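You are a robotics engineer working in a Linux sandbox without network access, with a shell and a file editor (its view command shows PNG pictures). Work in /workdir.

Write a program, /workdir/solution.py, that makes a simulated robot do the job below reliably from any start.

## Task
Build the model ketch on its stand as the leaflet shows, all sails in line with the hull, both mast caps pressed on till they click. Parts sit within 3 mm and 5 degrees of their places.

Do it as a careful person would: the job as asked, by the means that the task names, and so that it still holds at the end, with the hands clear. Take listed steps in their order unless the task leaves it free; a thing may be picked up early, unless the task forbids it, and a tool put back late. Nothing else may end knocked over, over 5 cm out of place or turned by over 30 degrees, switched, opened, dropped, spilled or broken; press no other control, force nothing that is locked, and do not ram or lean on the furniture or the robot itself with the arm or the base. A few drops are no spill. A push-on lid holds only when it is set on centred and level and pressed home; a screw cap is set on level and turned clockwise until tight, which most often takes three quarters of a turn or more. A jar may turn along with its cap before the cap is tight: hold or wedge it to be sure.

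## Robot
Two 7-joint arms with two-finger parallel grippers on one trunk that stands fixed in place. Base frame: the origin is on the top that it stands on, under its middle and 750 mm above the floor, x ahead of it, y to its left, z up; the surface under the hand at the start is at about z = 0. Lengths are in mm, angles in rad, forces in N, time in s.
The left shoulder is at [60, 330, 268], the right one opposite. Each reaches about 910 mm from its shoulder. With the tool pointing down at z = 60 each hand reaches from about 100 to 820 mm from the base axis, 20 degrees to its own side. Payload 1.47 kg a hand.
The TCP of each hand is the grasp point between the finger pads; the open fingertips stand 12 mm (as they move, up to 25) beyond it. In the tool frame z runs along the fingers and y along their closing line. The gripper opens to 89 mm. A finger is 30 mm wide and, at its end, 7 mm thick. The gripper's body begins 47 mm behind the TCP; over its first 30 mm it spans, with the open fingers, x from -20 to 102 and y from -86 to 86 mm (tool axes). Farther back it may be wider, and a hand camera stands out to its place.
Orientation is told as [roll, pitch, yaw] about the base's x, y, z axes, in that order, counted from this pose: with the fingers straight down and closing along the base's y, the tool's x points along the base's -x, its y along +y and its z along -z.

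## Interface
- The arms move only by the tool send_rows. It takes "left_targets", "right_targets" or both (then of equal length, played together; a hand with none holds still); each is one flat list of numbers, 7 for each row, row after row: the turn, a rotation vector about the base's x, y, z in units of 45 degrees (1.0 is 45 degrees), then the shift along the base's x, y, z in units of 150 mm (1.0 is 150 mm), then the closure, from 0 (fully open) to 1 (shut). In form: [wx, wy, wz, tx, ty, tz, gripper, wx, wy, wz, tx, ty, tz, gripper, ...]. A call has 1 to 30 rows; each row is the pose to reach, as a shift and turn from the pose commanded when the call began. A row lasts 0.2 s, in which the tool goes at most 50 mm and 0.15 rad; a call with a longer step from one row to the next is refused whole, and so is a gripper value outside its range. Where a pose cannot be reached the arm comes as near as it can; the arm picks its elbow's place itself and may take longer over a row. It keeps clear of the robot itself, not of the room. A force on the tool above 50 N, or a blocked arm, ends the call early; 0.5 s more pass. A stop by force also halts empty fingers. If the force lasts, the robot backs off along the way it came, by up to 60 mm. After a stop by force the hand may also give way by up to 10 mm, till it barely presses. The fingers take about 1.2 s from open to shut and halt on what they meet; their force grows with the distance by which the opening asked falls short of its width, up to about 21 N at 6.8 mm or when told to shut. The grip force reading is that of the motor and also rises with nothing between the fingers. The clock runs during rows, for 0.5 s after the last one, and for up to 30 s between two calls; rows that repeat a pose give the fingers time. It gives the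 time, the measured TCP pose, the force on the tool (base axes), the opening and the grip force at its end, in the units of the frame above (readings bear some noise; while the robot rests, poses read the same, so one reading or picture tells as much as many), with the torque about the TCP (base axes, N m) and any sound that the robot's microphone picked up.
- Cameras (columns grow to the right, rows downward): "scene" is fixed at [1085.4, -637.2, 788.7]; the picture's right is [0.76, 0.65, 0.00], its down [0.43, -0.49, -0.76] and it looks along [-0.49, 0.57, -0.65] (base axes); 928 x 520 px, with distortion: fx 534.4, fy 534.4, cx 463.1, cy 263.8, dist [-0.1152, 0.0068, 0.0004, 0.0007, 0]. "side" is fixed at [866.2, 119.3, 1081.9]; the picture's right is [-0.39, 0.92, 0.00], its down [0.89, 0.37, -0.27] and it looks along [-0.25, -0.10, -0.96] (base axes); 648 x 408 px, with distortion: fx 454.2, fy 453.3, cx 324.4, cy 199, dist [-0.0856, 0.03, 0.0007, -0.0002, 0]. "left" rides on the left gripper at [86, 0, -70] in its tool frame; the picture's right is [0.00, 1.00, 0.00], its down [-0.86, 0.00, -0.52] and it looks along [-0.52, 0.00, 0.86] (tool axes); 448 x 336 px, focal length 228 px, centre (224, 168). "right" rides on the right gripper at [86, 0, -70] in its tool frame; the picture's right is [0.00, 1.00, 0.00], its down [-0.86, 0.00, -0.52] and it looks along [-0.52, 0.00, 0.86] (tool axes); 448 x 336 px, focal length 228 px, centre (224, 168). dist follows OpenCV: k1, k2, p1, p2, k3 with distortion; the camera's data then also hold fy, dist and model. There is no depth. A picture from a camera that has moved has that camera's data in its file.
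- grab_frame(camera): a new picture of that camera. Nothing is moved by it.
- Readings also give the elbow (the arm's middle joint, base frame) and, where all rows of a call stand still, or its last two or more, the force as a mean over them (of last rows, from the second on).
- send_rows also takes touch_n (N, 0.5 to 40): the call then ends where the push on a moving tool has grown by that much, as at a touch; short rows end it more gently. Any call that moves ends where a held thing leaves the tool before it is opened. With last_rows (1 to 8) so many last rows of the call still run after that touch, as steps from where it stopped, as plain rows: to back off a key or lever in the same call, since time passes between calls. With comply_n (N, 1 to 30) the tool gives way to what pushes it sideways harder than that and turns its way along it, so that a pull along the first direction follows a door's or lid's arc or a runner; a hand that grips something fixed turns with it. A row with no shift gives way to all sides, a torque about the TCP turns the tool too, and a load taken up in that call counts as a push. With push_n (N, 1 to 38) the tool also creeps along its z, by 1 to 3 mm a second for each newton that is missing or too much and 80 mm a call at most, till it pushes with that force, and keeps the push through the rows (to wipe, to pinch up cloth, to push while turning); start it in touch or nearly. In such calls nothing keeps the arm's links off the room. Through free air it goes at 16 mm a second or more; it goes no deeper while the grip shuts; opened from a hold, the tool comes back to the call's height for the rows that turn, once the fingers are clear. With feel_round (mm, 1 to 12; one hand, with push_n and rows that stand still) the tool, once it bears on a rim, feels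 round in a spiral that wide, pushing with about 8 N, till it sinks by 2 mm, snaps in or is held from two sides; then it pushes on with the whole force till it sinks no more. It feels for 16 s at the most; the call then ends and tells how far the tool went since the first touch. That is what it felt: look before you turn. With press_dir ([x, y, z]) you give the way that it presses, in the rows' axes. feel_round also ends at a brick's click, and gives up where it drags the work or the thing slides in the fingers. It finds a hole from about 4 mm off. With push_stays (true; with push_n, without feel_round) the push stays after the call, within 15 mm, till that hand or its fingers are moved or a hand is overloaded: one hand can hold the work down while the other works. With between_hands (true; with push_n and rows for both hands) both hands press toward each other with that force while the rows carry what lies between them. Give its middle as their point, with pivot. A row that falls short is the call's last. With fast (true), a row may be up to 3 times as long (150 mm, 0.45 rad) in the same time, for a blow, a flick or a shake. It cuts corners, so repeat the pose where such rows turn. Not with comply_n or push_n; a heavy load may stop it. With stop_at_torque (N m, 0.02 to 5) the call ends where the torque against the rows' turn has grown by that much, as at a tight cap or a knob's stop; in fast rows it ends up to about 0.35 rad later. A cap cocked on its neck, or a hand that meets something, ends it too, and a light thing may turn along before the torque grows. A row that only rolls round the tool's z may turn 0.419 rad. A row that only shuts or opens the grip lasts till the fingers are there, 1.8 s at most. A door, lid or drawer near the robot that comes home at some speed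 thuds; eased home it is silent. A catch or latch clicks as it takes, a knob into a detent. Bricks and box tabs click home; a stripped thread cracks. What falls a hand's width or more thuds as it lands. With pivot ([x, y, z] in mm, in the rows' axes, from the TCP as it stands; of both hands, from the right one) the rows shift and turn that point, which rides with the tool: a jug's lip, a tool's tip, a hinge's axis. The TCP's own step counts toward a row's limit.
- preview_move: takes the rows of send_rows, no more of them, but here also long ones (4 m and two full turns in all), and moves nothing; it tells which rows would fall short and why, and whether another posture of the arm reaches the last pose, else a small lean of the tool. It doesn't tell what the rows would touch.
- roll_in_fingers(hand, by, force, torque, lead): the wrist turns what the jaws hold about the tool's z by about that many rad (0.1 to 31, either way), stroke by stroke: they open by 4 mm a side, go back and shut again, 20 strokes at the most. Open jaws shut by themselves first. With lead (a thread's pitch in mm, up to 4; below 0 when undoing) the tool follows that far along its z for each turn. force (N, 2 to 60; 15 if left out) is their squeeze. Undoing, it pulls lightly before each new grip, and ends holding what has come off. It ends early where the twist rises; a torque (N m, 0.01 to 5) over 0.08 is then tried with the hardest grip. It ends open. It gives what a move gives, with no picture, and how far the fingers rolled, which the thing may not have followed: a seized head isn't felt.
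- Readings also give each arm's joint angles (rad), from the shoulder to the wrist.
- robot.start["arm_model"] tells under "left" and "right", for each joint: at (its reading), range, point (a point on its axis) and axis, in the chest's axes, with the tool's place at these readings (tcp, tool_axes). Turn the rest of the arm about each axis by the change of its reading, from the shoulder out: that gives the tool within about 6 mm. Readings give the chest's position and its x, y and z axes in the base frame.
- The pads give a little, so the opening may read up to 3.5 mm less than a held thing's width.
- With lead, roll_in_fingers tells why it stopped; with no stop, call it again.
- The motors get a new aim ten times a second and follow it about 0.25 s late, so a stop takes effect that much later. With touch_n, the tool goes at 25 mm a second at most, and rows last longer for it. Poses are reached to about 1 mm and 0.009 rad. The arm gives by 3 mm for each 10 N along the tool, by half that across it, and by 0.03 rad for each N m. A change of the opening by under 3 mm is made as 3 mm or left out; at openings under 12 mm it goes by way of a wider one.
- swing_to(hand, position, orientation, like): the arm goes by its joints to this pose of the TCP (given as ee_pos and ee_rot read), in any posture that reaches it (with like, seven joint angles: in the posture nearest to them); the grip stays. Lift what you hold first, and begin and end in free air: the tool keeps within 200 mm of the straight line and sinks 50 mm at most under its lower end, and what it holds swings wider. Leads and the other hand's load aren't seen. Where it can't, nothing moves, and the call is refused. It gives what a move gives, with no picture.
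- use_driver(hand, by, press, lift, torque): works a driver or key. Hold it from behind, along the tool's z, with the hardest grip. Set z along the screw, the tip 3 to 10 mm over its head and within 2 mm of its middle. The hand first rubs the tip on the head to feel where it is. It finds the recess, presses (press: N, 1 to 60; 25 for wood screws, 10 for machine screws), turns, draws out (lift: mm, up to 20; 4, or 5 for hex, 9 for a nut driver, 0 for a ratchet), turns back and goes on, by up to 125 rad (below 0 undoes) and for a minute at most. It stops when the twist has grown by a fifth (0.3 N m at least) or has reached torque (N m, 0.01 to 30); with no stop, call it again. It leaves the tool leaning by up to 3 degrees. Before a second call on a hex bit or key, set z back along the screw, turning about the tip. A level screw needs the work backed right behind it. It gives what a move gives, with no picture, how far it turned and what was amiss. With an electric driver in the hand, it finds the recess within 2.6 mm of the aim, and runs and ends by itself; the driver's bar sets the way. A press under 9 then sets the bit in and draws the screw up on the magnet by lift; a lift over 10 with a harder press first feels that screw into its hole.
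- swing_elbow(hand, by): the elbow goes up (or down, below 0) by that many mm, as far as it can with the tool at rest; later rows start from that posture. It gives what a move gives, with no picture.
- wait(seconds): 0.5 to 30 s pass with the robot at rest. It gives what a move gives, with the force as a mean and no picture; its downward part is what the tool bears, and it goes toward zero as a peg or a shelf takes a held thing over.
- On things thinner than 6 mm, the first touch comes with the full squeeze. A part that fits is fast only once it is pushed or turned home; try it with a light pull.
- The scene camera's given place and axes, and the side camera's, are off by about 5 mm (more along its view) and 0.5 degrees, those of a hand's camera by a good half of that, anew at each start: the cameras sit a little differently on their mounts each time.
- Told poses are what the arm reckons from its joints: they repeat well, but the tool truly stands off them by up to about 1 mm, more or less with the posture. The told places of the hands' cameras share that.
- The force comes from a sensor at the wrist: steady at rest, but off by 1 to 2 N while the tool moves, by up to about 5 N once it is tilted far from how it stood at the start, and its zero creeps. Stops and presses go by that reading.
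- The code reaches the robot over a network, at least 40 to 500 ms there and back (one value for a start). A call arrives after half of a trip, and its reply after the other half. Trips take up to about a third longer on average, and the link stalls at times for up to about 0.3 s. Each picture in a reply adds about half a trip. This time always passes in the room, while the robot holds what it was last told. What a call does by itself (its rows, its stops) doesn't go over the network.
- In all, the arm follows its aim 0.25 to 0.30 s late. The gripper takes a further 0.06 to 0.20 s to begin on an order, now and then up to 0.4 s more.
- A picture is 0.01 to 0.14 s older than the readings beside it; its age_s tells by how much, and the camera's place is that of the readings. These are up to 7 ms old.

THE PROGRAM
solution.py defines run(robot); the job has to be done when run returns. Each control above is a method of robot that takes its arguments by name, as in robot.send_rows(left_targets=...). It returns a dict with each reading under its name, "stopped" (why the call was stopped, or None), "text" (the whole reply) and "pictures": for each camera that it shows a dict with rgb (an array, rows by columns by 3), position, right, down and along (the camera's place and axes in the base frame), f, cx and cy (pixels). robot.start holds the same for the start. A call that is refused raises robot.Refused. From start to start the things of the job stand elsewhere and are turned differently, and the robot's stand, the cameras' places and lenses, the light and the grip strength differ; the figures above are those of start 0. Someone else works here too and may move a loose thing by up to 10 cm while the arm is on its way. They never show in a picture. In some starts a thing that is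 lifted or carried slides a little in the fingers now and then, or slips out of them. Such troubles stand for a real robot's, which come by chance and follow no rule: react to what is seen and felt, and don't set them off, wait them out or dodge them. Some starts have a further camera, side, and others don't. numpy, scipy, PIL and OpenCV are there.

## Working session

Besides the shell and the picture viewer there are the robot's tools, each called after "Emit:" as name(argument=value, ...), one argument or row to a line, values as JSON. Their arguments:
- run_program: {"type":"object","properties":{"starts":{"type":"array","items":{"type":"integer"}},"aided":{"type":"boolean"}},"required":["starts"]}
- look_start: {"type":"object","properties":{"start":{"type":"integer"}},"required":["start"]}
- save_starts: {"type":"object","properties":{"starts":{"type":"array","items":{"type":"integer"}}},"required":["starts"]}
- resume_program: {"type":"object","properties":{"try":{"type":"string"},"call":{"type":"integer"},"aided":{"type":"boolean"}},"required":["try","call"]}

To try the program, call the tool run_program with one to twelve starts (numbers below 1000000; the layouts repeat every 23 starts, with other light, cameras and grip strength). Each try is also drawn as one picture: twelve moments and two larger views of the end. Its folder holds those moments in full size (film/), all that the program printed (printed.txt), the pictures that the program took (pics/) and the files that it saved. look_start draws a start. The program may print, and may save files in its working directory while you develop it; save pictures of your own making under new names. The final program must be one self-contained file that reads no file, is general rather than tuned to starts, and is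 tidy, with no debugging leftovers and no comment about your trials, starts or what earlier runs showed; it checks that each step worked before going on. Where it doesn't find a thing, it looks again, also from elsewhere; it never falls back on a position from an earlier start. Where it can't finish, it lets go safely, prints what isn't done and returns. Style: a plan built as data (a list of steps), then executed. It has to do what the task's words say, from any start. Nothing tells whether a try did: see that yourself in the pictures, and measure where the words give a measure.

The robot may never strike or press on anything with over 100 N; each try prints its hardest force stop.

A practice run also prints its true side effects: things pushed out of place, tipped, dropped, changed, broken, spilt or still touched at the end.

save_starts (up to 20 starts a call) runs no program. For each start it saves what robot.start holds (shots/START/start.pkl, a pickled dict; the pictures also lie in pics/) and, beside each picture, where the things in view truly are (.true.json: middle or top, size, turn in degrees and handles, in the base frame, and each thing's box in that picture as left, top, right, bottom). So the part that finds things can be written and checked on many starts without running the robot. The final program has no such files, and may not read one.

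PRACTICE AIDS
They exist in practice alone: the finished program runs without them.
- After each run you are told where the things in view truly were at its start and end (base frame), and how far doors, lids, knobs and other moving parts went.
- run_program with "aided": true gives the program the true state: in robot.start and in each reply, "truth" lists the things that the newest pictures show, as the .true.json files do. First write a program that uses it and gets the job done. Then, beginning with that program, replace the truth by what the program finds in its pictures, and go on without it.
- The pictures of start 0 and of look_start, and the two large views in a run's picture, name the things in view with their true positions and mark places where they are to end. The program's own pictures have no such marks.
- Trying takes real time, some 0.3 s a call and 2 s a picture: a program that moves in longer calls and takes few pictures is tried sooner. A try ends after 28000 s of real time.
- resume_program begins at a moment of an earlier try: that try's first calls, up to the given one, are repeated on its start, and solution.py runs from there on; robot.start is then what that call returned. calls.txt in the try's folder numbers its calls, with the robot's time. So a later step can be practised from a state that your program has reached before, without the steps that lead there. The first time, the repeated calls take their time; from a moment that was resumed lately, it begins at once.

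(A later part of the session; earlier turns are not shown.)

View /workdir/v/a.png

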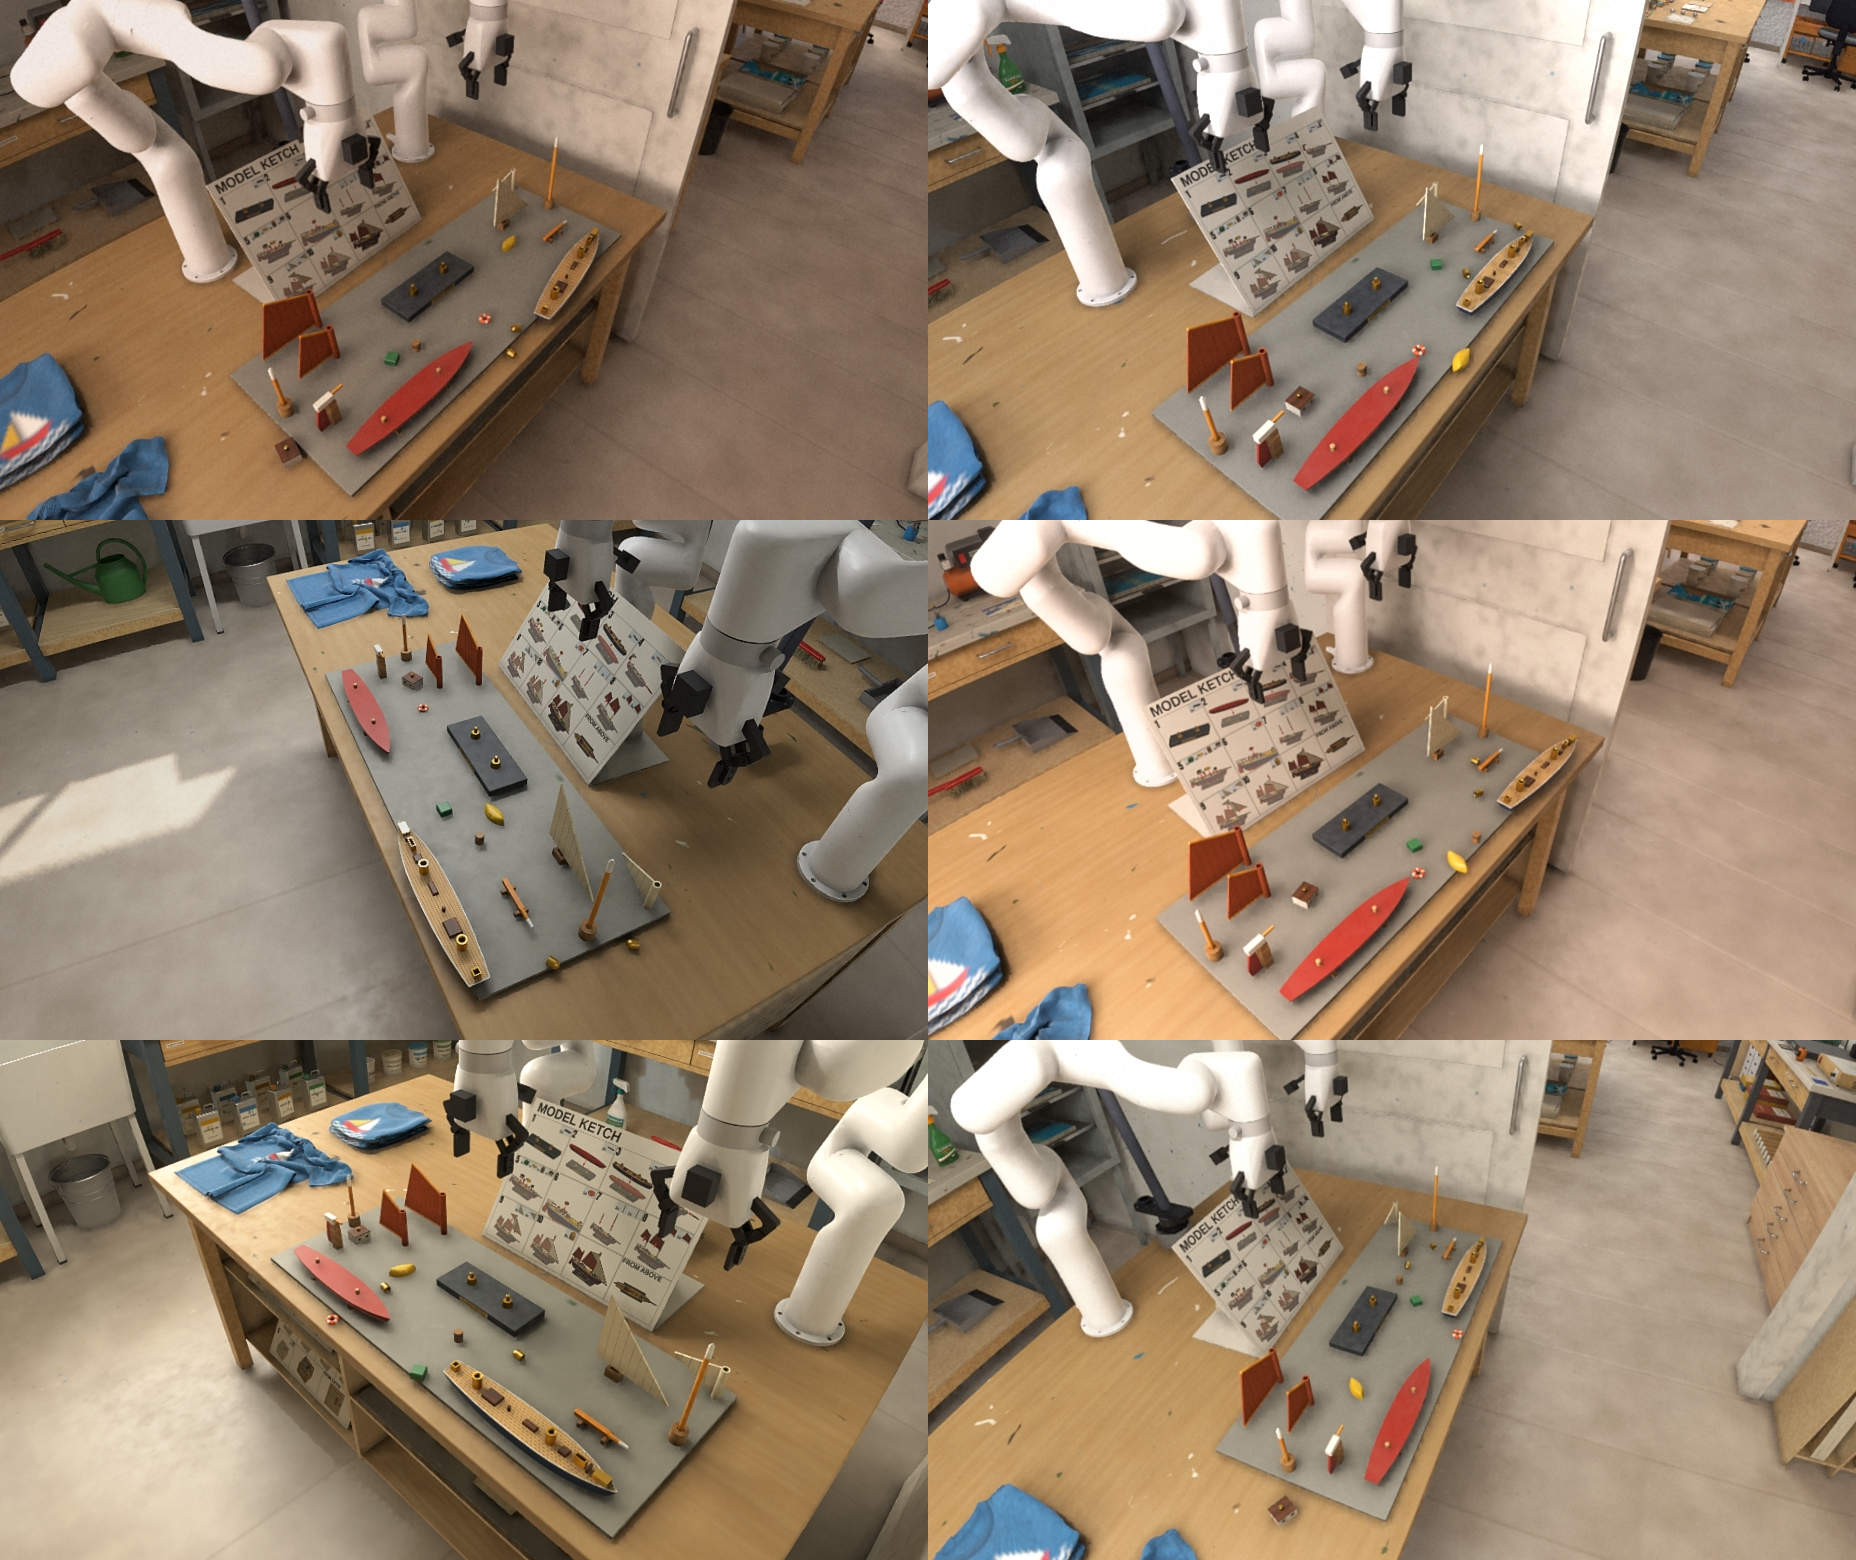

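```bash
cd /workdir; python3 -c "
import json,glob,os
import numpy as np
for s in range(23):
    if not os.path.exists(f'shots/{s}/start.pkl'): continue
    T={}
    for c in ['scene','side','left','right']:
        f=f'shots/{s}/pics/000_{c}.true.json'
        if not os.path.exists(f): continue
        for t in json.load(open(f))['things']:
            T[(t['name'],tuple(t['centre']))]=t
    o=[t for k,t in T.items() if k[0]=='long mast'][0]
    print('START',s, 'side' if os.path.exists(f'shots/{s}/pics/000_side.json') else '', 'longmast',o['centre'],o['yaw'], len(T))
    print('   ',' | '.join('%s %s y%d t%d'%(k[0].split()[-1][:6],[int(x) for x in T[k]['centre']],T[k]['yaw'],T[k]['tilt']) for k in sorted(T) if k[0] not in ('long mast','short mast','large sail','small sail','topsail','foresail','rudder')))
"
```

```text
START 0 side longmast [525.0, 345.0, 109.0] 90.0 16
    hull [706, 162, 34] y100 t0 | bowspr [600, 259, 25] y-90 t90 | cabin [590, -490, 15] y164 t0 | dinghy [542, 157, 19] y-85 t0 | hatch [581, -249, 18] y116 t0 | lifebu [646, -59, 15] y-24 t0 | cap [708, -43, 18] y-34 t90 | hull [675, -280, 28] y90 t0 | cask [595, -200, 21] y-97 t0
START 1 side longmast [575.0, 345.0, 109.0] 90.0 16
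    hull [725, 180, 34] y90 t0 | bowspr [650, 259, 25] y-82 t90 | cabin [618, -312, 25] y-87 t0 | dinghy [780, -77, 14] y98 t35 | hatch [600, 125, 18] y-138 t0 | lifebu [707, -103, 15] y-119 t0 | cap [666, 136, 18] y44 t90 | hull [725, -280, 28] y90 t0 | cask [656, -201, 21] y-142 t0
START 2 side longmast [525.0, 245.0, 109.0] 90.0 16
    hull [713, 96, 34] y-90 t0 | bowspr [600, 159, 25] y-89 t90 | cabin [547, -444, 25] y115 t0 | dinghy [551, -22, 19] y-78 t0 | hatch [628, -69, 18] y2 t0 | lifebu [558, -351, 15] y-149 t0 | cap [598, 269, 18] y29 t90 | hull [675, -380, 28] y90 t0 | cask [599, 18, 21] y-69 t0
START 3 side longmast [575.0, 245.0, 109.0] 90.0 16
    hull [760, 197, 34] y88 t0 | bowspr [650, 159, 25] y-92 t90 | cabin [604, -370, 25] y-78 t0 | dinghy [761, -136, 19] y165 t0 | hatch [675, -154, 18] y-110 t0 | lifebu [722, -202, 15] y163 t0 | cap [689, 51, 18] y-27 t87 | hull [725, -380, 28] y90 t0 | cask [756, -64, 21] y1 t0
START 4 side longmast [475.0, 295.0, 109.0] 90.0 16
    hull [625, 130, 34] y90 t0 | bowspr [550, 209, 25] y-79 t90 | cabin [500, -443, 25] y177 t0 | dinghy [510, -290, 19] y156 t0 | hatch [662, -65, 18] y121 t0 | lifebu [683, -279, 4] y-70 t0 | cap [566, -272, 18] y-1 t87 | hull [625, -330, 28] y90 t0 | cask [560, -80, 21] y146 t0
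START 5 side longmast [675.0, 295.0, 109.0] 90.0 16
    hull [823, 119, 34] y90 t0 | bowspr [750, 209, 25] y-76 t90 | cabin [706, -571, 15] y-115 t0 | dinghy [714, -297, 19] y-40 t0 | hatch [735, -12, 18] y45 t0 | lifebu [856, -77, 15] y157 t0 | cap [669, 103, 18] y-166 t90 | hull [825, -330, 28] y90 t0 | cask [672, 40, 21] y34 t0
START 6 side longmast [475.0, 295.0, 109.0] 90.0 16
    hull [659, 64, 34] y-89 t0 | bowspr [550, 209, 25] y-87 t90 | cabin [437, -512, 25] y92 t0 | dinghy [684, -155, 15] y1 t15 | hatch [538, -120, 18] y-167 t0 | lifebu [481, -263, 15] y64 t0 | cap [571, -50, 18] y148 t87 | hull [625, -330, 28] y90 t0 | cask [694, -272, 8] y-92 t90
START 7 side longmast [525.0, 345.0, 109.0] 90.0 16
    hull [675, 180, 34] y90 t0 | bowspr [600, 259, 25] y-85 t90 | cabin [587, -507, 15] y172 t0 | dinghy [558, 165, 19] y107 t0 | hatch [540, 277, 18] y-132 t0 | lifebu [717, -172, 15] y50 t0 | cap [672, -76, 18] y-97 t87 | hull [699, -433, 28] y-105 t0 | cask [705, -68, 21] y180 t0
START 8 side longmast [475.0, 295.0, 109.0] 90.0 16
    hull [683, 77, 31] y-92 t18 | bowspr [550, 209, 25] y-75 t90 | cabin [527, -306, 25] y-30 t0 | dinghy [596, 120, 19] y56 t0 | hatch [474, 63, 18] y113 t0 | lifebu [644, -146, 15] y-29 t0 | cap [540, -208, 18] y-34 t87 | hull [625, -330, 28] y90 t0 | cask [484, -243, 21] y-105 t0
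START 9 side longmast [575.0, 296.0, 109.0] 90.0 16
    hull [726, 131, 34] y90 t0 | bowspr [651, 210, 25] y-30 t90 | cabin [534, -321, 25] y89 t0 | dinghy [578, 58, 19] y-171 t0 | hatch [576, -299, 18] y-15 t0 | lifebu [586, -252, 15] y138 t0 | cap [707, -93, 18] y-3 t90 | hull [730, -328, 28] y90 t0 | cask [769, -115, 21] y-52 t0
START 10 side longmast [625.0, 345.0, 109.0] 90.0 16
    hull [808, 275, 34] y-95 t0 | bowspr [700, 259, 25] y-87 t90 | cabin [638, -285, 25] y155 t0 | dinghy [621, -215, 19] y149 t0 | hatch [694, -65, 18] y-63 t0 | lifebu [753, -100, 15] y139 t0 | cap [653, 228, 18] y-178 t90 | hull [775, -280, 28] y90 t0 | cask [678, 78, 21] y85 t0
START 11 side longmast [575.0, 245.0, 109.0] 90.0 16
    hull [725, 80, 34] y90 t0 | bowspr [650, 159, 25] y-83 t90 | cabin [613, -358, 25] y134 t0 | dinghy [783, -159, 14] y51 t24 | hatch [638, 72, 18] y-121 t0 | lifebu [784, -61, 4] y-160 t0 | cap [695, -143, 18] y-135 t87 | hull [725, -380, 28] y90 t0 | cask [667, -83, 21] y-113 t0
START 12 side longmast [525.0, 345.0, 109.0] 90.0 16
    hull [675, 180, 34] y90 t0 | bowspr [600, 259, 25] y-78 t90 | cabin [458, -437, 25] y-26 t0 | dinghy [730, -67, 13] y93 t34 | hatch [570, -122, 18] y-10 t0 | lifebu [686, -42, 15] y169 t0 | cap [568, 151, 18] y29 t90 | hull [675, -280, 28] y90 t0 | cask [571, -27, 21] y109 t0
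START 14 side longmast [475.0, 295.0, 109.0] 90.0 16
    hull [626, 184, 34] y96 t0 | bowspr [550, 209, 25] y-82 t90 | cabin [495, -336, 25] y-165 t0 | dinghy [527, -109, 19] y-59 t0 | hatch [471, 227, 18] y160 t0 | lifebu [502, -268, 15] y-166 t0 | cap [523, -37, 18] y54 t87 | hull [625, -330, 28] y90 t0 | cask [552, -181, 21] y8 t0
START 15 side longmast [575.0, 245.0, 109.0] 90.0 16
    hull [770, 92, 34] y-84 t0 | bowspr [650, 159, 25] y-90 t90 | cabin [650, -405, 25] y90 t0 | dinghy [584, -304, 19] y142 t0 | hatch [780, -346, 13] y-80 t44 | lifebu [630, -236, 15] y-74 t0 | cap [784, -97, 8] y83 t90 | hull [725, -380, 28] y90 t0 | cask [700, -106, 21] y-13 t0
START 16 side longmast [525.0, 345.0, 109.0] 90.0 16
    hull [707, 187, 34] y-88 t0 | bowspr [600, 259, 25] y-90 t90 | cabin [516, -489, 20] y-37 t16 | dinghy [610, 73, 19] y-114 t0 | hatch [657, -60, 18] y-164 t0 | lifebu [612, -191, 15] y-163 t0 | cap [626, 399, 7] y-87 t90 | hull [675, -280, 28] y90 t0 | cask [549, 111, 21] y111 t0
START 17 side longmast [475.0, 295.0, 109.0] 90.0 16
    hull [614, 230, 34] y91 t0 | bowspr [550, 209, 25] y-77 t90 | cabin [456, -563, 15] y80 t0 | dinghy [490, -287, 19] y161 t0 | hatch [634, -81, 18] y20 t0 | lifebu [664, -135, 15] y141 t0 | cap [680, 37, 7] y-85 t90 | hull [625, -330, 28] y90 t0 | cask [594, -7, 21] y-92 t0
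START 18 side longmast [575.0, 295.0, 109.0] 90.0 16
    hull [725, 130, 34] y90 t0 | bowspr [650, 209, 25] y-77 t90 | cabin [626, -354, 25] y128 t0 | dinghy [751, -98, 19] y40 t0 | hatch [641, -83, 18] y106 t0 | lifebu [603, -283, 15] y-98 t0 | cap [585, 24, 18] y-37 t90 | hull [725, -330, 28] y90 t0 | cask [640, 26, 21] y-91 t0
START 19 side longmast [575.0, 345.0, 109.0] 90.0 16
    hull [769, 217, 34] y90 t0 | bowspr [650, 259, 25] y-94 t90 | cabin [722, -484, 21] y-84 t21 | dinghy [614, -253, 19] y-169 t0 | hatch [711, -11, 18] y-88 t0 | lifebu [596, 67, 15] y40 t0 | cap [620, 243, 18] y144 t90 | hull [725, -280, 28] y90 t0 | cask [719, -52, 21] y-46 t0
START 20 side longmast [525.0, 345.0, 109.0] 90.0 16
    hull [706, 261, 34] y97 t0 | bowspr [600, 259, 25] y-88 t90 | cabin [584, -279, 25] y-152 t0 | dinghy [710, -74, 19] y11 t0 | hatch [555, 132, 18] y-103 t0 | lifebu [689, -22, 15] y-144 t0 | cap [734, 19, 8] y56 t90 | hull [675, -280, 28] y90 t0 | cask [552, -219, 21] y-170 t0
START 21 side longmast [575.0, 295.0, 109.0] 90.0 16
    hull [734, 70, 34] y87 t0 | bowspr [650, 209, 25] y-83 t90 | cabin [604, -330, 25] y-70 t0 | dinghy [570, -256, 19] y148 t0 | hatch [603, 85, 18] y-98 t0 | lifebu [726, -127, 15] y-113 t0 | cap [737, 263, 18] y63 t89 | hull [725, -330, 28] y90 t0 | cask [673, 82, 21] y180 t0
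START 22 side longmast [525.0, 345.0, 109.0] 90.0 16
    hull [675, 180, 34] y90 t0 | bowspr [600, 259, 25] y-79 t90 | cabin [627, -489, 20] y79 t17 | dinghy [719, -64, 19] y-84 t0 | hatch [561, 244, 18] y-131 t0 | lifebu [523, -201, 15] y-174 t0 | cap [576, 131, 18] y147 t90 | hull [675, -280, 28] y90 t0 | cask [540, 164, 21] y-76 t0
```

```bash
cd /workdir; python3 -c "
import cv2,numpy as np,os
ims=[]
for s in [6,7,8,9,10,11,12,14]:
    ims.append(cv2.imread(f'shots/{s}/pics/000_scene.png'))
cv2.imwrite('v/a.png',np.vstack([np.hstack(ims[i:i+2]) for i in (0,2,4,6)]))
ims=[]
for s in [15,16,17,18,19,20,21,22]:
    ims.append(cv2.imread(f'shots/{s}/pics/000_scene.png'))
cv2.imwrite('v/b.png',np.vstack([np.hstack(ims[i:i+2]) for i in (0,2,4,6)]))
"
```

```text
(no output)
```

View /workdir/v/a.png

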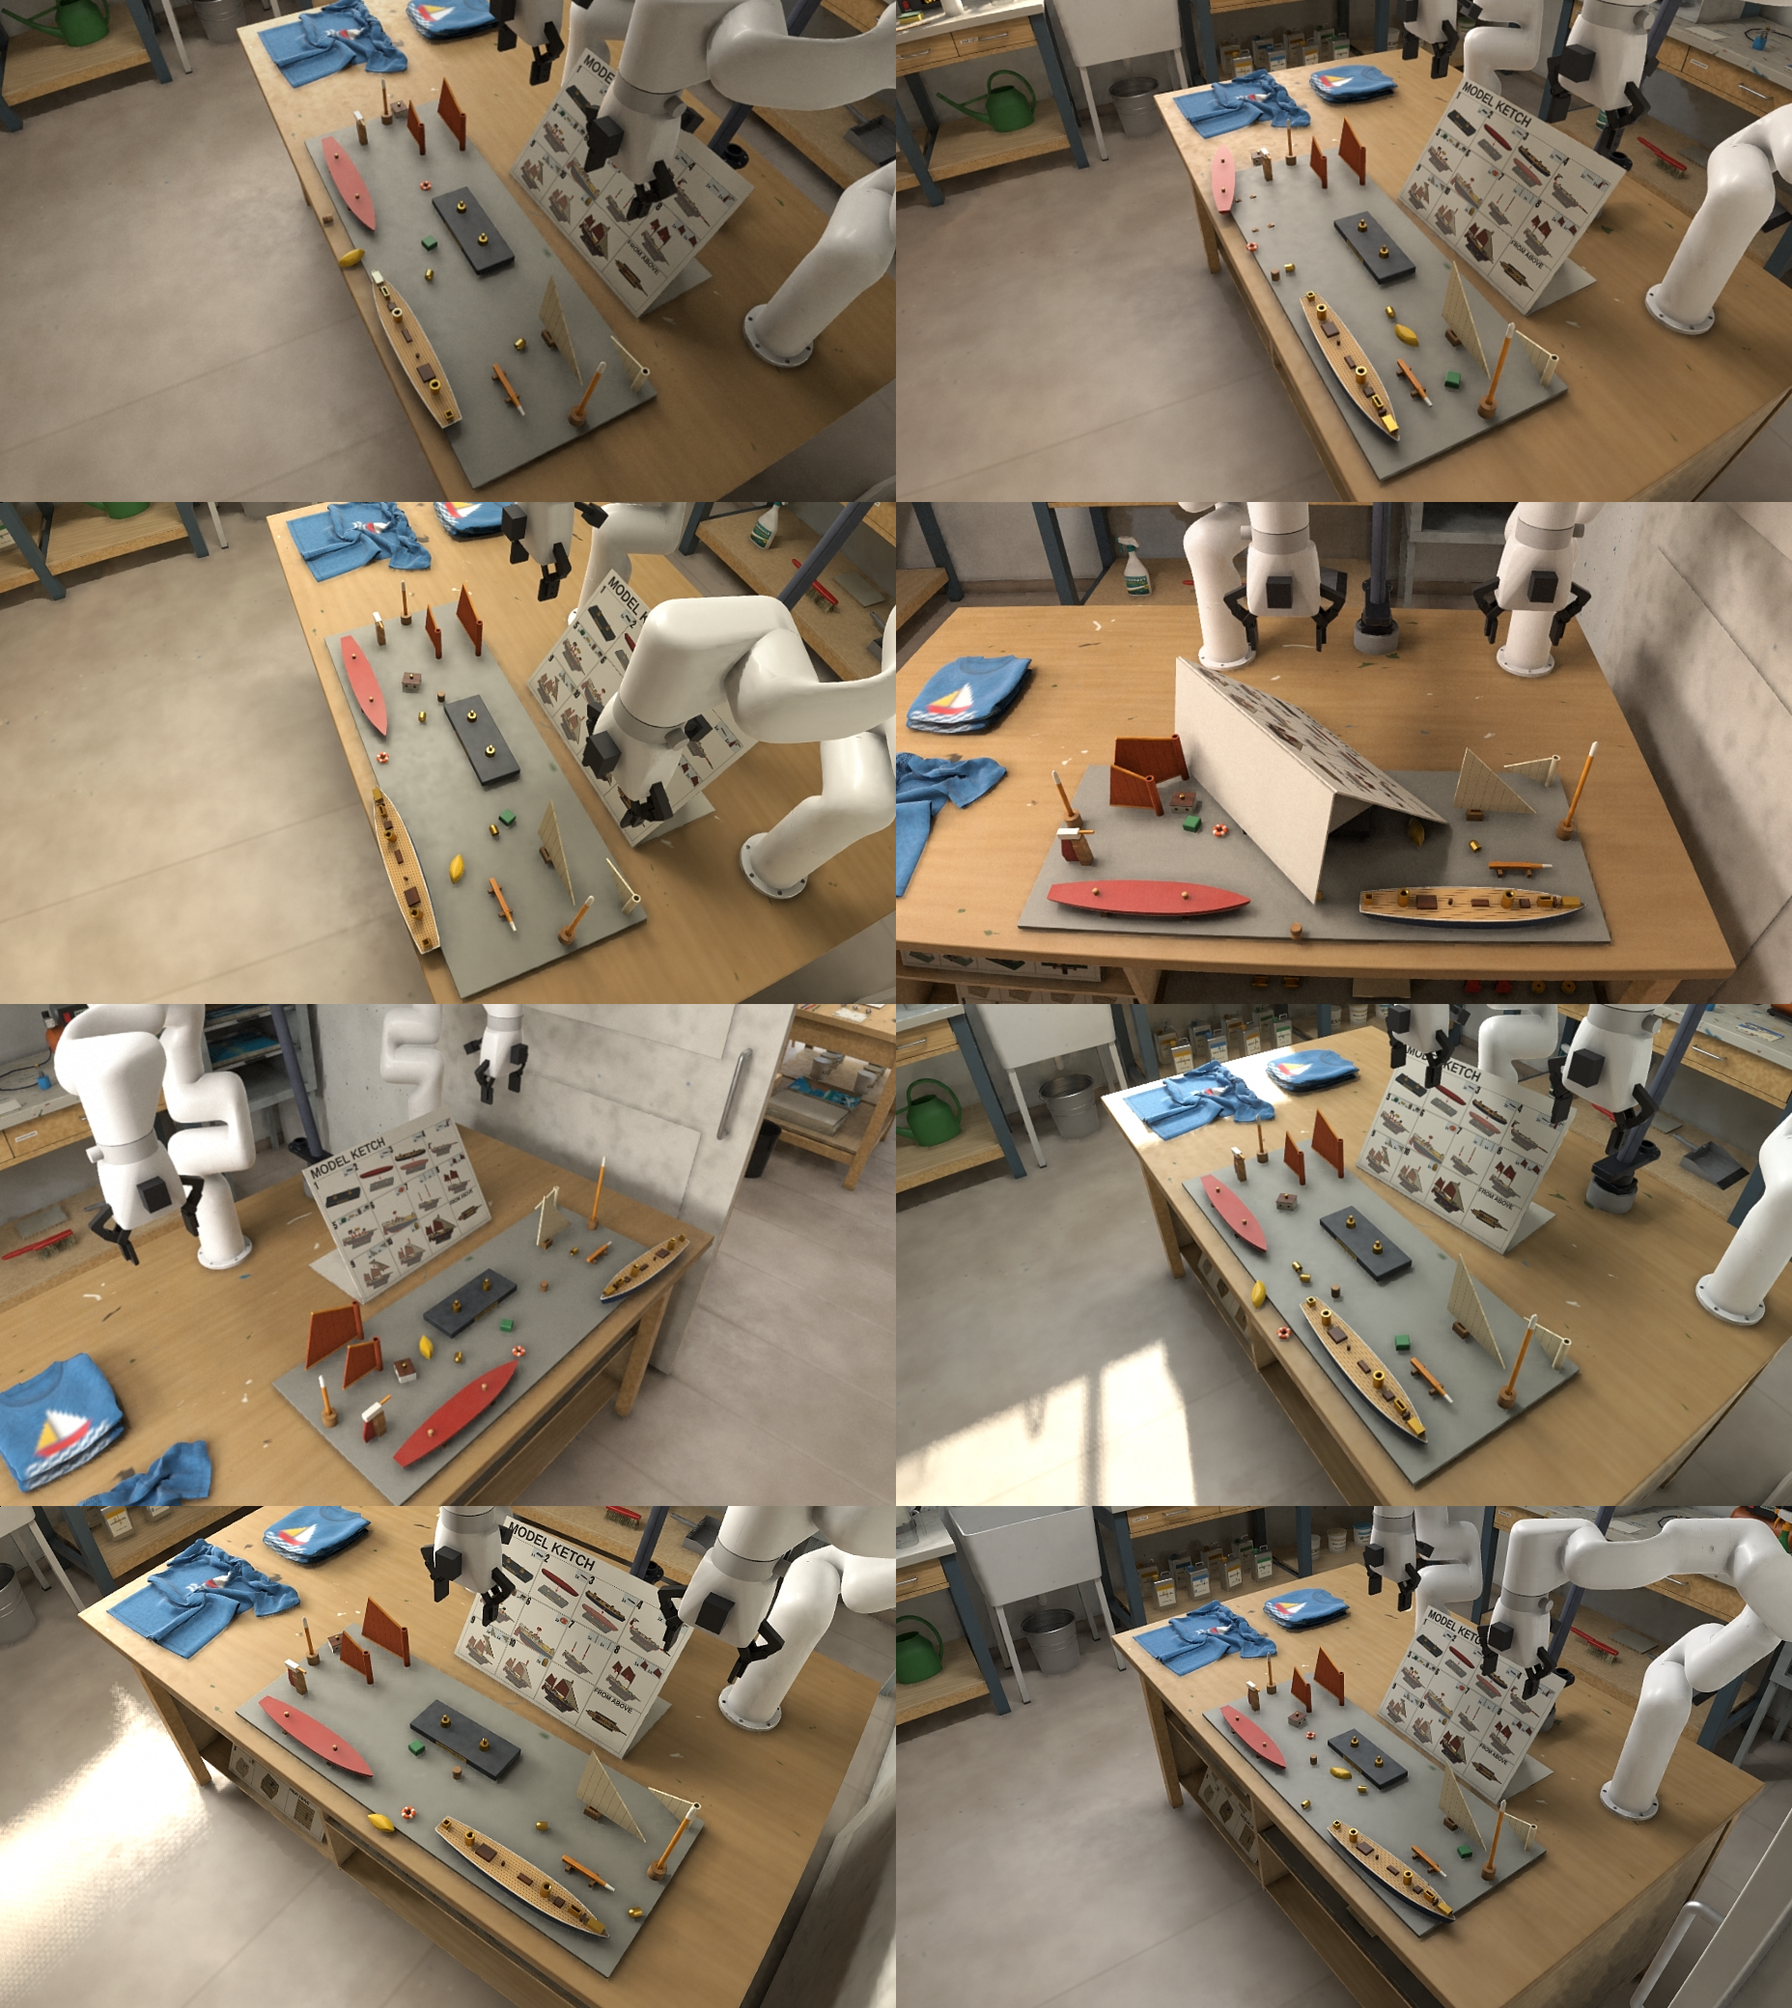

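```bash
cd /workdir; python3 -c "
import cv2
a=cv2.imread('v/b.png'); cv2.imwrite('v/b.png',cv2.resize(a,None,fx=.72,fy=.72,interpolation=cv2.INTER_AREA))"
```

```text
(no output)
```

View /workdir/v/b.png

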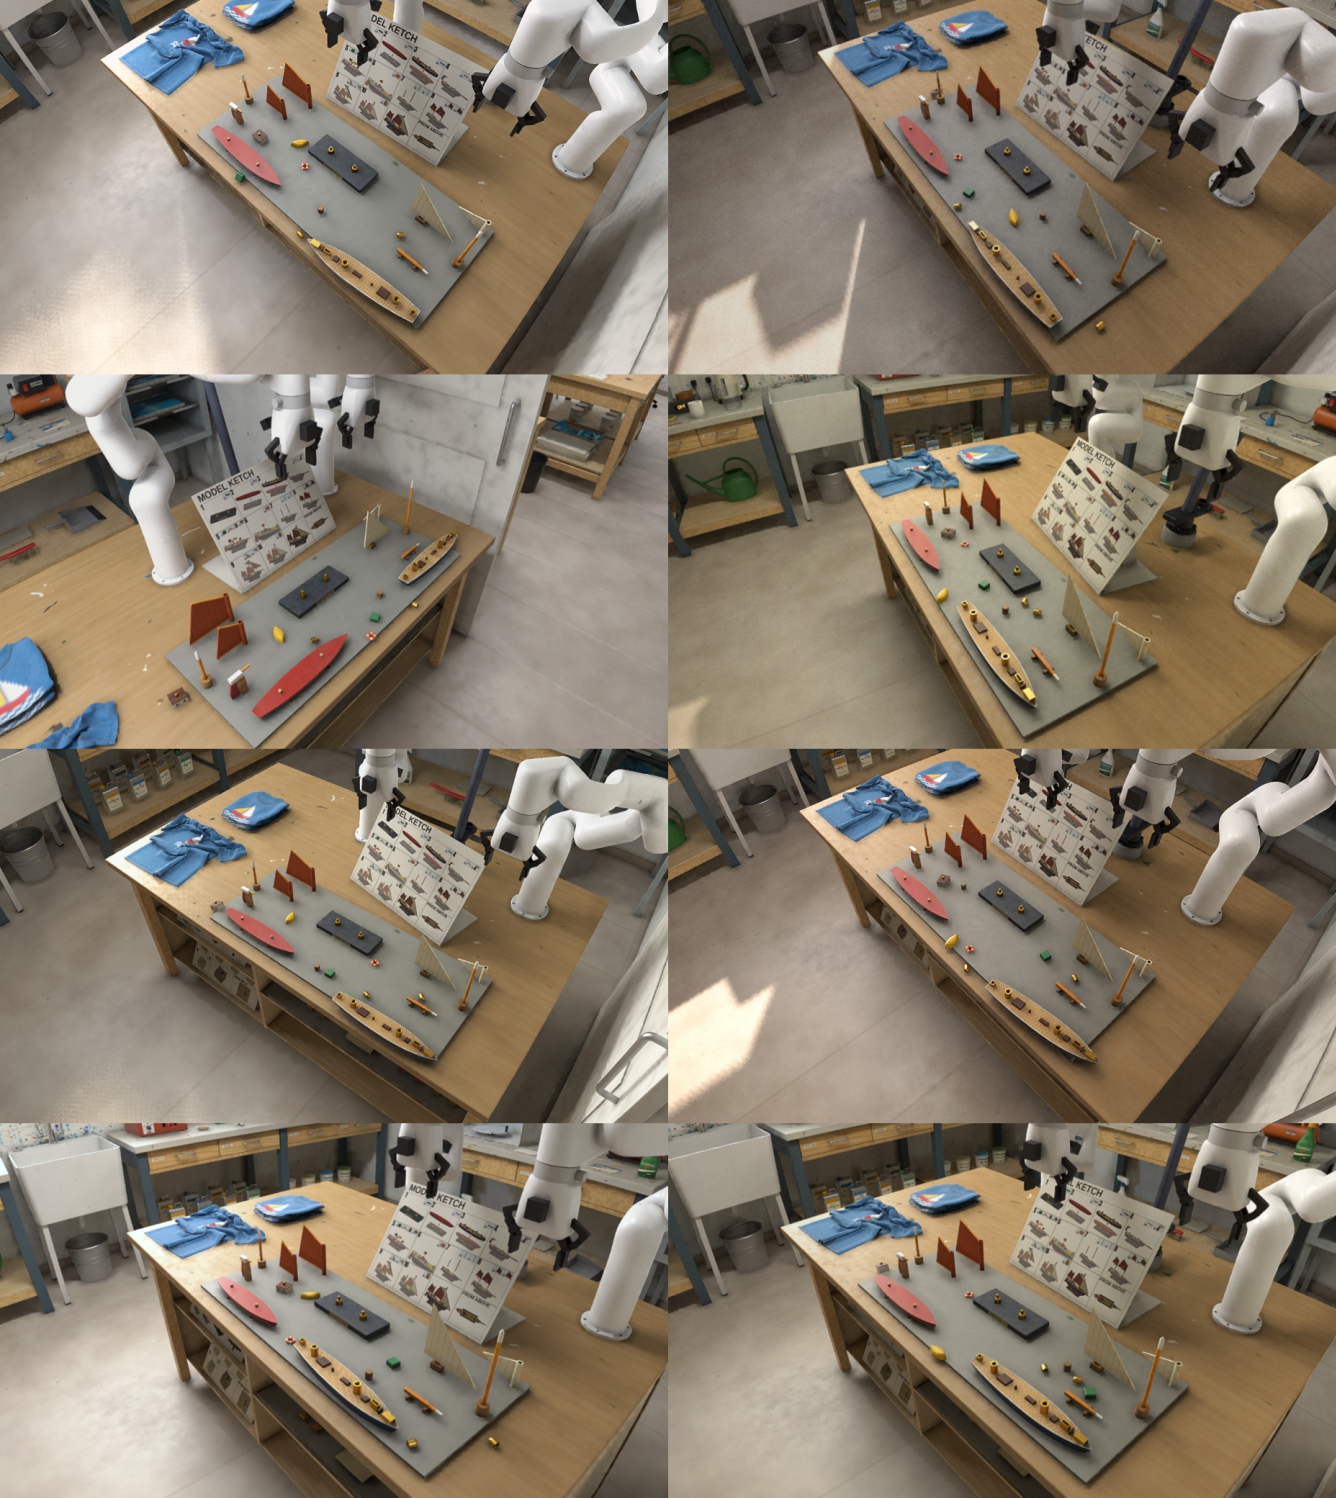

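```bash
cd /workdir; mkdir -p dev; cat > dev/geo.py <<'EOF'
import numpy as np, cv2, json, pickle
def load(path):
    c=json.load(open(path+'.json'))
    for k in ('position','right','down','along','dist'):
        if k in c: c[k]=np.array(c[k],float)
    c['rgb']=cv2.imread(path+'.png')[:,:,::-1].copy()
    return c
def K(c): return np.array([[c['f'],0,c['cx']],[0,c.get('fy',c['f']),c['cy']],[0,0,1.]])
def Rm(c): return np.array([c['right'],c['down'],c['along']])
def ray(c,uv):
    uv=np.array(uv,float).reshape(-1,1,2)
    n=cv2.undistortPoints(uv,K(c),c.get('dist')).reshape(-1,2)
    d=np.c_[n,np.ones(len(n))]@Rm(c)
    return d/np.linalg.norm(d,axis=1,keepdims=True)
def onz(c,uv,z):
    d=ray(c,uv); t=(z-c['position'][2])/d[:,2]
    return c['position']+d*t[:,None]
def proj(c,P):
    P=np.array(P,float).reshape(-1,3)
    q=(P-c['position'])@Rm(c).T
    u,_=cv2.projectPoints(q,np.zeros(3),np.zeros(3),K(c),c.get('dist'))
    return u.reshape(-1,2)
def tri(obs):
    A=np.zeros((3,3));b=np.zeros(3)
    for c,uv in obs:
        d=ray(c,uv)[0];M=np.eye(3)-np.outer(d,d);A+=M;b+=M@c['position']
    return np.linalg.solve(A,b)
EOF
cd dev; python3 -c "
from geo import *
c=load('../shots/0/pics/000_scene'); s=load('../shots/0/pics/000_side')
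print(onz(c,[(423,217),(272,303),(233,281)],0))
print(onz(s,[(402,121)],0))
print(tri([(c,(366,115)),(s,(433,8))]))
print('mat',onz(c,[(230,376),(352,493),(620,236),(530,185)],11))
print('stand',onz(c,[(381,299),(405,316),(474,266),(448,251)],23))
print('pins',onz(c,[(411,291),(443,266)],35))
print('table',onz(c,[(667,211),(392,106),(400,490)],0))
"
```

```text
[[ 292.66710503  126.32573817    0.        ]
 [ 264.2269533  -304.71650816    0.        ]
 [ 137.30615871 -324.00296338    0.        ]]
[[314.58011296 108.46064863   0.        ]]
[164.01193565  83.4142885  255.57735567]
mat [[ 377.77510858 -472.34803335   11.        ]
 [ 715.86069015 -467.09142237   11.        ]
 [ 713.68420739  369.1131437    11.        ]
 [ 419.2906109   411.13729704   11.        ]]
stand [[ 449.71362758 -157.86756749   23.        ]
 [ 521.11890218 -159.25606034   23.        ]
 [ 527.62649664   45.35576369   23.        ]
 [ 450.04219583   46.60099606   23.        ]]
pins [[ 488.93310212 -109.15898677   35.        ]
 [ 485.90131809   -8.90873262   35.        ]]
table [[ 751.69776388  562.47805009    0.        ]
 [-255.76099589  534.43651529    0.        ]
 [ 762.31068195 -411.78443836    0.        ]]
```

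```bash
cd /workdir; cat > dev/lib0.py <<'EOF'
import numpy as np, cv2, pickle, json
from scipy.spatial.transform import Rotation as Rot
R0=np.diag([-1.,1,-1])
def rpy(r,p,y): return Rot.from_euler('xyz',[r,p,y]).as_matrix()
def Rz(a): return rpy(0,0,np.radians(a))
def Ry(a): return rpy(0,np.radians(a),0)
def Rx(a): return rpy(np.radians(a),0,0)
class Arm:
    def __init__(s,robot,side):
        s.robot=robot;s.side=side;s.r=robot.start;s.sync(s.r);s.g=0. if s.r[side+'_opening']>85 else 1-s.r[side+'_opening']/89
    def sync(s,r):
        s.r=r;s.p=np.array(r[s.side+'_ee_pos'],float);s.R=rpy(*r[s.side+'_ee_rot'])
    def rows(s,poses,**kw):
        out=[]
        for p,R,g in poses:
            out+=list(Rot.from_matrix(R@s.R.T).as_rotvec()/(np.pi/4))+list((p-s.p)/150)+[g]
        r=s.robot.send_rows(**{s.side+'_targets':[float(x) for x in out]},**kw)
        s.g=poses[-1][2]
        want=poses[-1][0]
        s.sync(r)
        if r['stopped'] or np.linalg.norm(s.p-want)>3: print(s.side,'STOP',r['stopped'],'want',want.round(1),'at',s.p)
        return r
    def go(s,p,R=None,g=None,step=45,**kw):
        p=np.array(p,float);R=s.R if R is None else R;g=s.g if g is None else g
        rv=Rot.from_matrix(R@s.R.T).as_rotvec()
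        n=int(max(1,np.ceil(np.linalg.norm(p-s.p)/step),np.ceil(np.linalg.norm(rv)/.14)))
        P=[(s.p+(p-s.p)*i/n,Rot.from_rotvec(rv*i/n).as_matrix()@s.R,g) for i in range(1,n+1)]
        for i in range(0,n,30): r=s.rows(P[i:i+30],**kw)
        return r
    def camat(s,target,R,d):
        T=R@R0
        along=T@np.array([-.516,0,.856]); off=T@np.array([86.,0,-70])
        return np.array(target,float)-along*d-off
EOF
cat > dev/e1.py <<'EOF'
def run(robot):
    L=Arm(robot,'left');A=Arm(robot,'right')
    r=L.go([400,380,330]); print(r['text']); print(r.keys(), r['pictures'].keys())
    A.go([480,-150,330])
    A.go([480,-150,330],Rz(-90))
    A.go([480,-150,330],Rz(-179))
    R=Ry(30)@Rz(-179)
    for f in (.72,.45,.2):
        for y in (-215,-125,-35,55):
            t=np.array([295-130*f,y,256*f])
            p=A.camat(t,R,165)
            r=A.go(p,R)
            print(p.round(),r['right_joint angles'])
    A.go([480,-150,330],Rz(-179))
    r=robot.grab_frame(camera='scene'); print(r['text'])
EOF
cat dev/lib0.py dev/e1.py > solution.py
```

```text
(no output)
```

Emit:
run_program(
  starts=[0],
  aided=true,
)

```text
start 0: the program ran to its end; ended at 35 s after 18 calls; force stops 0; side effects: none; picture: runs/003_start0/film.png
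truly, at the start (base frame, mm): red lower hull middle [675.0, -280.0, 28.0], turned 90.0 degrees; blue upper hull middle [706.0, 162.0, 34.0], turned 100.0 degrees; rudder middle [600.0, -402.0, 49.0], turned 90.0 degrees; bowsprit middle [600.0, 259.0, 25.0], turned -90.0 degrees; deck cabin middle [590.0, -490.0, 15.0], turned 164.0 degrees; lifebuoy middle [646.0, -59.0, 15.0], turned -24.0 degrees; water cask middle [595.0, -200.0, 21.0], turned -97.0 degrees; dinghy middle [542.0, 157.0, 19.0], turned -85.0 degrees; fore hatch middle [581.0, -249.0, 18.0], turned 116.0 degrees; long mast middle [525.0, 345.0, 109.0], turned 90.0 degrees; short mast middle [525.0, -445.0, 71.0], turned 90.0 degrees; large sail middle [410.0, -346.0, 75.0], turned 90.0 degrees; topsail middle [410.0, 306.0, 42.0], turned 90.0 degrees; small sail middle [495.0, -349.0, 63.0], turned 90.0 degrees; foresail middle [490.0, 238.0, 84.0], turned 90.0 degrees; mast cap middle [708.0, -43.0, 18.0], turned -34.0 degrees
truly, at the end (base frame, mm): red lower hull middle [675.0, -280.0, 28.0], turned 90.0 degrees; blue upper hull middle [706.0, 162.0, 34.0], turned 100.0 degrees; rudder middle [600.0, -402.0, 49.0], turned 90.0 degrees; bowsprit middle [600.0, 259.0, 25.0], turned -90.0 degrees; deck cabin middle [590.0, -490.0, 15.0], turned 164.0 degrees; lifebuoy middle [646.0, -59.0, 15.0], turned -24.0 degrees; water cask middle [595.0, -200.0, 21.0], turned -97.0 degrees; dinghy middle [542.0, 157.0, 19.0], turned -85.0 degrees; fore hatch middle [581.0, -249.0, 18.0], turned 116.0 degrees; long mast middle [525.0, 345.0, 109.0], turned 90.0 degrees; short mast middle [525.0, -445.0, 71.0], turned 90.0 degrees; large sail middle [410.0, -346.0, 75.0], turned 90.0 degrees; topsail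 middle [410.0, 306.0, 42.0], turned 90.0 degrees; small sail middle [495.0, -349.0, 63.0], turned 90.0 degrees; foresail middle [490.0, 238.0, 84.0], turned 90.0 degrees; mast cap middle [708.0, -43.0, 18.0], turned -34.0 degrees
time: 1.5
left_ee_pos: [400.0, 380.1, 330.0]
left_ee_rot: [-0.002, 0.0, 0.0]
left_ft_force: [-0.1, -0.1, 0.2]
left_torque: [0.02, -0.01, -0.01]
left_opening: 88.8
left_grip_force: 0.1
left_joint angles: [0.552, -0.552, -0.525, 2.178, -0.265, 1.457, -3.018]
left_elbow: [-23.9, 412.8, 540.8]
right_ee_pos: [425.4, -181.0, 277.6]
right_ee_rot: [0.0, 0.0, 0.0]
right_ft_force: [0.0, 0.0, 0.0]
right_torque: [0.0, 0.0, -0.01]
right_opening: 88.8
right_grip_force: 0.1
right_joint angles: [1.428, -0.469, -0.874, 2.169, -0.368, 1.307, -2.431]
right_elbow: [84.9, -436.9, 545.1]
left joints allow a turn about the tool's z of: [1.047, -6.283]
chest position: [0.1, 0.1, 268.1]
chest axes: [[1.0, 0.0001, 0.0], [-0.0001, 1.0, 0.0], [0.0, 0.0, 1.0]]
dict_keys(['stopped', 'text', 'time', 'left_ee_pos', 'left_ee_rot', 'left_ft_force', 'left_torque', 'left_opening', 'left_grip_force', 'left_joint angles', 'left_elbow', 'right_ee_pos', 'right_ee_rot', 'right_ft_force', 'right_torque', 'right_opening', 'right_grip_force', 'right_joint angles', 'right_elbow', "left joints allow a turn about the tool's z of", 'chest position', 'chest axes', 'truth', 'pictures']) dict_keys([])
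[ 236. -215.  246.] [1.154, -0.66, -0.649, 2.454, -0.059, 1.655, 0.684]
[ 236. -125.  246.] [1.304, -0.431, -0.614, 2.342, 0.115, 1.546, 0.737]
[236. -35. 246.] [1.386, -0.18, -0.565, 2.168, 0.286, 1.494, 0.75]
[236.  55. 246.] [1.407, 0.082, -0.513, 1.922, 0.442, 1.508, 0.764]
[ 271. -215.  177.] [1.157, -0.431, -0.775, 2.496, -0.049, 1.436, 0.506]
[ 271. -125.  177.] [1.286, -0.223, -0.695, 2.379, 0.161, 1.368, 0.55]
[271. -35. 177.] [1.353, 0.007, -0.621, 2.192, 0.353, 1.36, 0.564]
[271.  55. 177.] [1.435, 0.25, -0.618, 1.939, 0.517, 1.415, 0.595]
[ 304. -215.  113.] [1.206, -0.119, -0.885, 2.475, 0.084, 1.241, 0.283]
[ 304. -125.  113.] [1.288, 0.051, -0.768, 2.349, 0.3, 1.241, 0.328]
[304. -35. 113.] [1.375, 0.246, -0.712, 2.152, 0.483, 1.29, 0.374]
[304.  55. 113.] [1.354, 0.431, -0.597, 1.902, 0.599, 1.347, 0.457]
taken
```

```bash
cd /workdir; ls runs/003_start0 runs/003_start0/pics runs/003_start0/film; cat runs/003_start0/calls.txt | cut -c1-200 | head -5
cat > dev/e1.py <<'EOF'
def run(robot):
    L=Arm(robot,'left');A=Arm(robot,'right')
    r=L.go([400,380,330])
    A.go([480,-150,330])
    A.go([480,-150,330],Rz(-90))
    A.go([480,-150,330],Rz(-179))
    R=Ry(30)@Rz(-179)
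    for f in (.70,.43,.16):
        for y in (-215,-125,-35,55):
            t=np.array([295-130*f,y,256*f])
            p=A.camat(t,R,160)
            r=A.go(p,R)
            r=robot.grab_frame(camera='right')
    print(r.keys(), r['truth'][:2])
    A.go([480,-150,330],Rz(-179))
    r=robot.grab_frame(camera='scene'); print(r['text'])
EOF
cat dev/lib0.py dev/e1.py > solution.py
```

```text
runs/003_start0:
calls.txt
film
film.png
pics
printed.txt
solution.py

runs/003_start0/film:
00_0s.png
01_6s.png
02_6s.png
03_12s.png
04_18s.png
05_23s.png
06_23s.png
07_28s.png
08_35s.png
09_35s.png
10_35s.png
11_35s.png

runs/003_start0/pics:
000_left.json
000_left.png
000_right.json
000_right.png
000_scene.json
000_scene.png
000_side.json
000_side.png
024_scene.json
024_scene.png
1 1.5 s send_rows
2 2.9 s send_rows
3 6.1 s send_rows
4 9.4 s send_rows
5 11.5 s send_rows
```

Emit:
run_program(
  starts=[0],
  aided=true,
)

```text
start 0: the program ran to its end; ended at 42 s after 30 calls; force stops 0; side effects: none; picture: runs/004_start0/film.png
truly, at the start (base frame, mm): red lower hull middle [675.0, -280.0, 28.0], turned 90.0 degrees; blue upper hull middle [706.0, 162.0, 34.0], turned 100.0 degrees; rudder middle [600.0, -402.0, 49.0], turned 90.0 degrees; bowsprit middle [600.0, 259.0, 25.0], turned -90.0 degrees; deck cabin middle [590.0, -490.0, 15.0], turned 164.0 degrees; lifebuoy middle [646.0, -59.0, 15.0], turned -24.0 degrees; water cask middle [595.0, -200.0, 21.0], turned -97.0 degrees; dinghy middle [542.0, 157.0, 19.0], turned -85.0 degrees; fore hatch middle [581.0, -249.0, 18.0], turned 116.0 degrees; long mast middle [525.0, 345.0, 109.0], turned 90.0 degrees; short mast middle [525.0, -445.0, 71.0], turned 90.0 degrees; large sail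 middle [410.0, -346.0, 75.0], turned 90.0 degrees; topsail middle [410.0, 306.0, 42.0], turned 90.0 degrees; small sail middle [495.0, -349.0, 63.0], turned 90.0 degrees; foresail middle [490.0, 238.0, 84.0], turned 90.0 degrees; mast cap middle [708.0, -43.0, 18.0], turned -34.0 degrees
truly, at the end (base frame, mm): red lower hull middle [675.0, -280.0, 28.0], turned 90.0 degrees; blue upper hull middle [706.0, 162.0, 34.0], turned 100.0 degrees; rudder middle [600.0, -402.0, 49.0], turned 90.0 degrees; bowsprit middle [600.0, 259.0, 25.0], turned -90.0 degrees; deck cabin middle [590.0, -490.0, 15.0], turned 164.0 degrees; lifebuoy middle [646.0, -59.0, 15.0], turned -24.0 degrees; water cask middle [595.0, -200.0, 21.0], turned -97.0 degrees; dinghy middle [542.0, 157.0, 19.0], turned -85.0 degrees; fore hatch middle [581.0, -249.0, 18.0], turned 116.0 degrees; long mast middle [525.0, 345.0, 109.0], turned 90.0 degrees; short mast middle [525.0, -445.0, 71.0], turned 90.0 degrees; large sail middle [410.0, -346.0, 75.0], turned 90.0 degrees; topsail middle [410.0, 306.0, 42.0], turned 90.0 degrees; small sail middle [495.0, -349.0, 63.0], turned 90.0 degrees; foresail middle [490.0, 238.0, 84.0], turned 90.0 degrees; mast cap middle [708.0, -43.0, 18.0], turned -34.0 degrees
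dict_keys(['stopped', 'text', 'taken', 'truth', 'pictures']) [{'name': 'red lower hull', 'centre': [675.0, -280.0, 28.0], 'size': [295.0, 54.0, 34.0], 'yaw': 90.0, 'tilt': 0, 'foot_top_z': [11.0, 45.0]}, {'name': 'blue upper hull', 'centre': [706.0, 162.0, 34.0], 'size': [321.0, 58.0, 46.0], 'yaw': 100.0, 'tilt': 0, 'foot_top_z': [11.0, 57.0]}]
taken
```

```bash
cd /workdir; ls runs/004_start0/pics | grep right.png; cat > dev/tile.py <<'EOF'
import sys,cv2,numpy as np
def tile(ims,cols,out,scale=1.0,labels=None):
    ims=[cv2.imread(i) if isinstance(i,str) else i for i in ims]
    if scale!=1: ims=[cv2.resize(i,None,fx=scale,fy=scale,interpolation=cv2.INTER_CUBIC if scale>1 else cv2.INTER_AREA) for i in ims]
    h=max(i.shape[0] for i in ims);w=max(i.shape[1] for i in ims)
    rows=(len(ims)+cols-1)//cols
    o=np.zeros((h*rows,w*cols,3),np.uint8)
    for k,i in enumerate(ims):
        i=np.ascontiguousarray(i)
        if labels: cv2.putText(i,str(labels[k]),(3,14),0,.5,(0,255,0),1)
        o[k//cols*h:k//cols*h+i.shape[0],k%cols*w:k%cols*w+i.shape[1]]=i
    cv2.imwrite(out,o)
if __name__=='__main__':
    import os
    f=sys.argv[3:]
    tile(f,int(sys.argv[1]),'/workdir/v/a.png',float(sys.argv[2]),[os.path.basename(x)[:-4] for x in f])
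EOF
python3 dev/tile.py 4 1 $(ls runs/004_start0/pics/*right.png | tail -12)
```

```text
000_right.png
008_right.png
010_right.png
012_right.png
015_right.png
017_right.png
019_right.png
022_right.png
024_right.png
027_right.png
029_right.png
031_right.png
034_right.png
```

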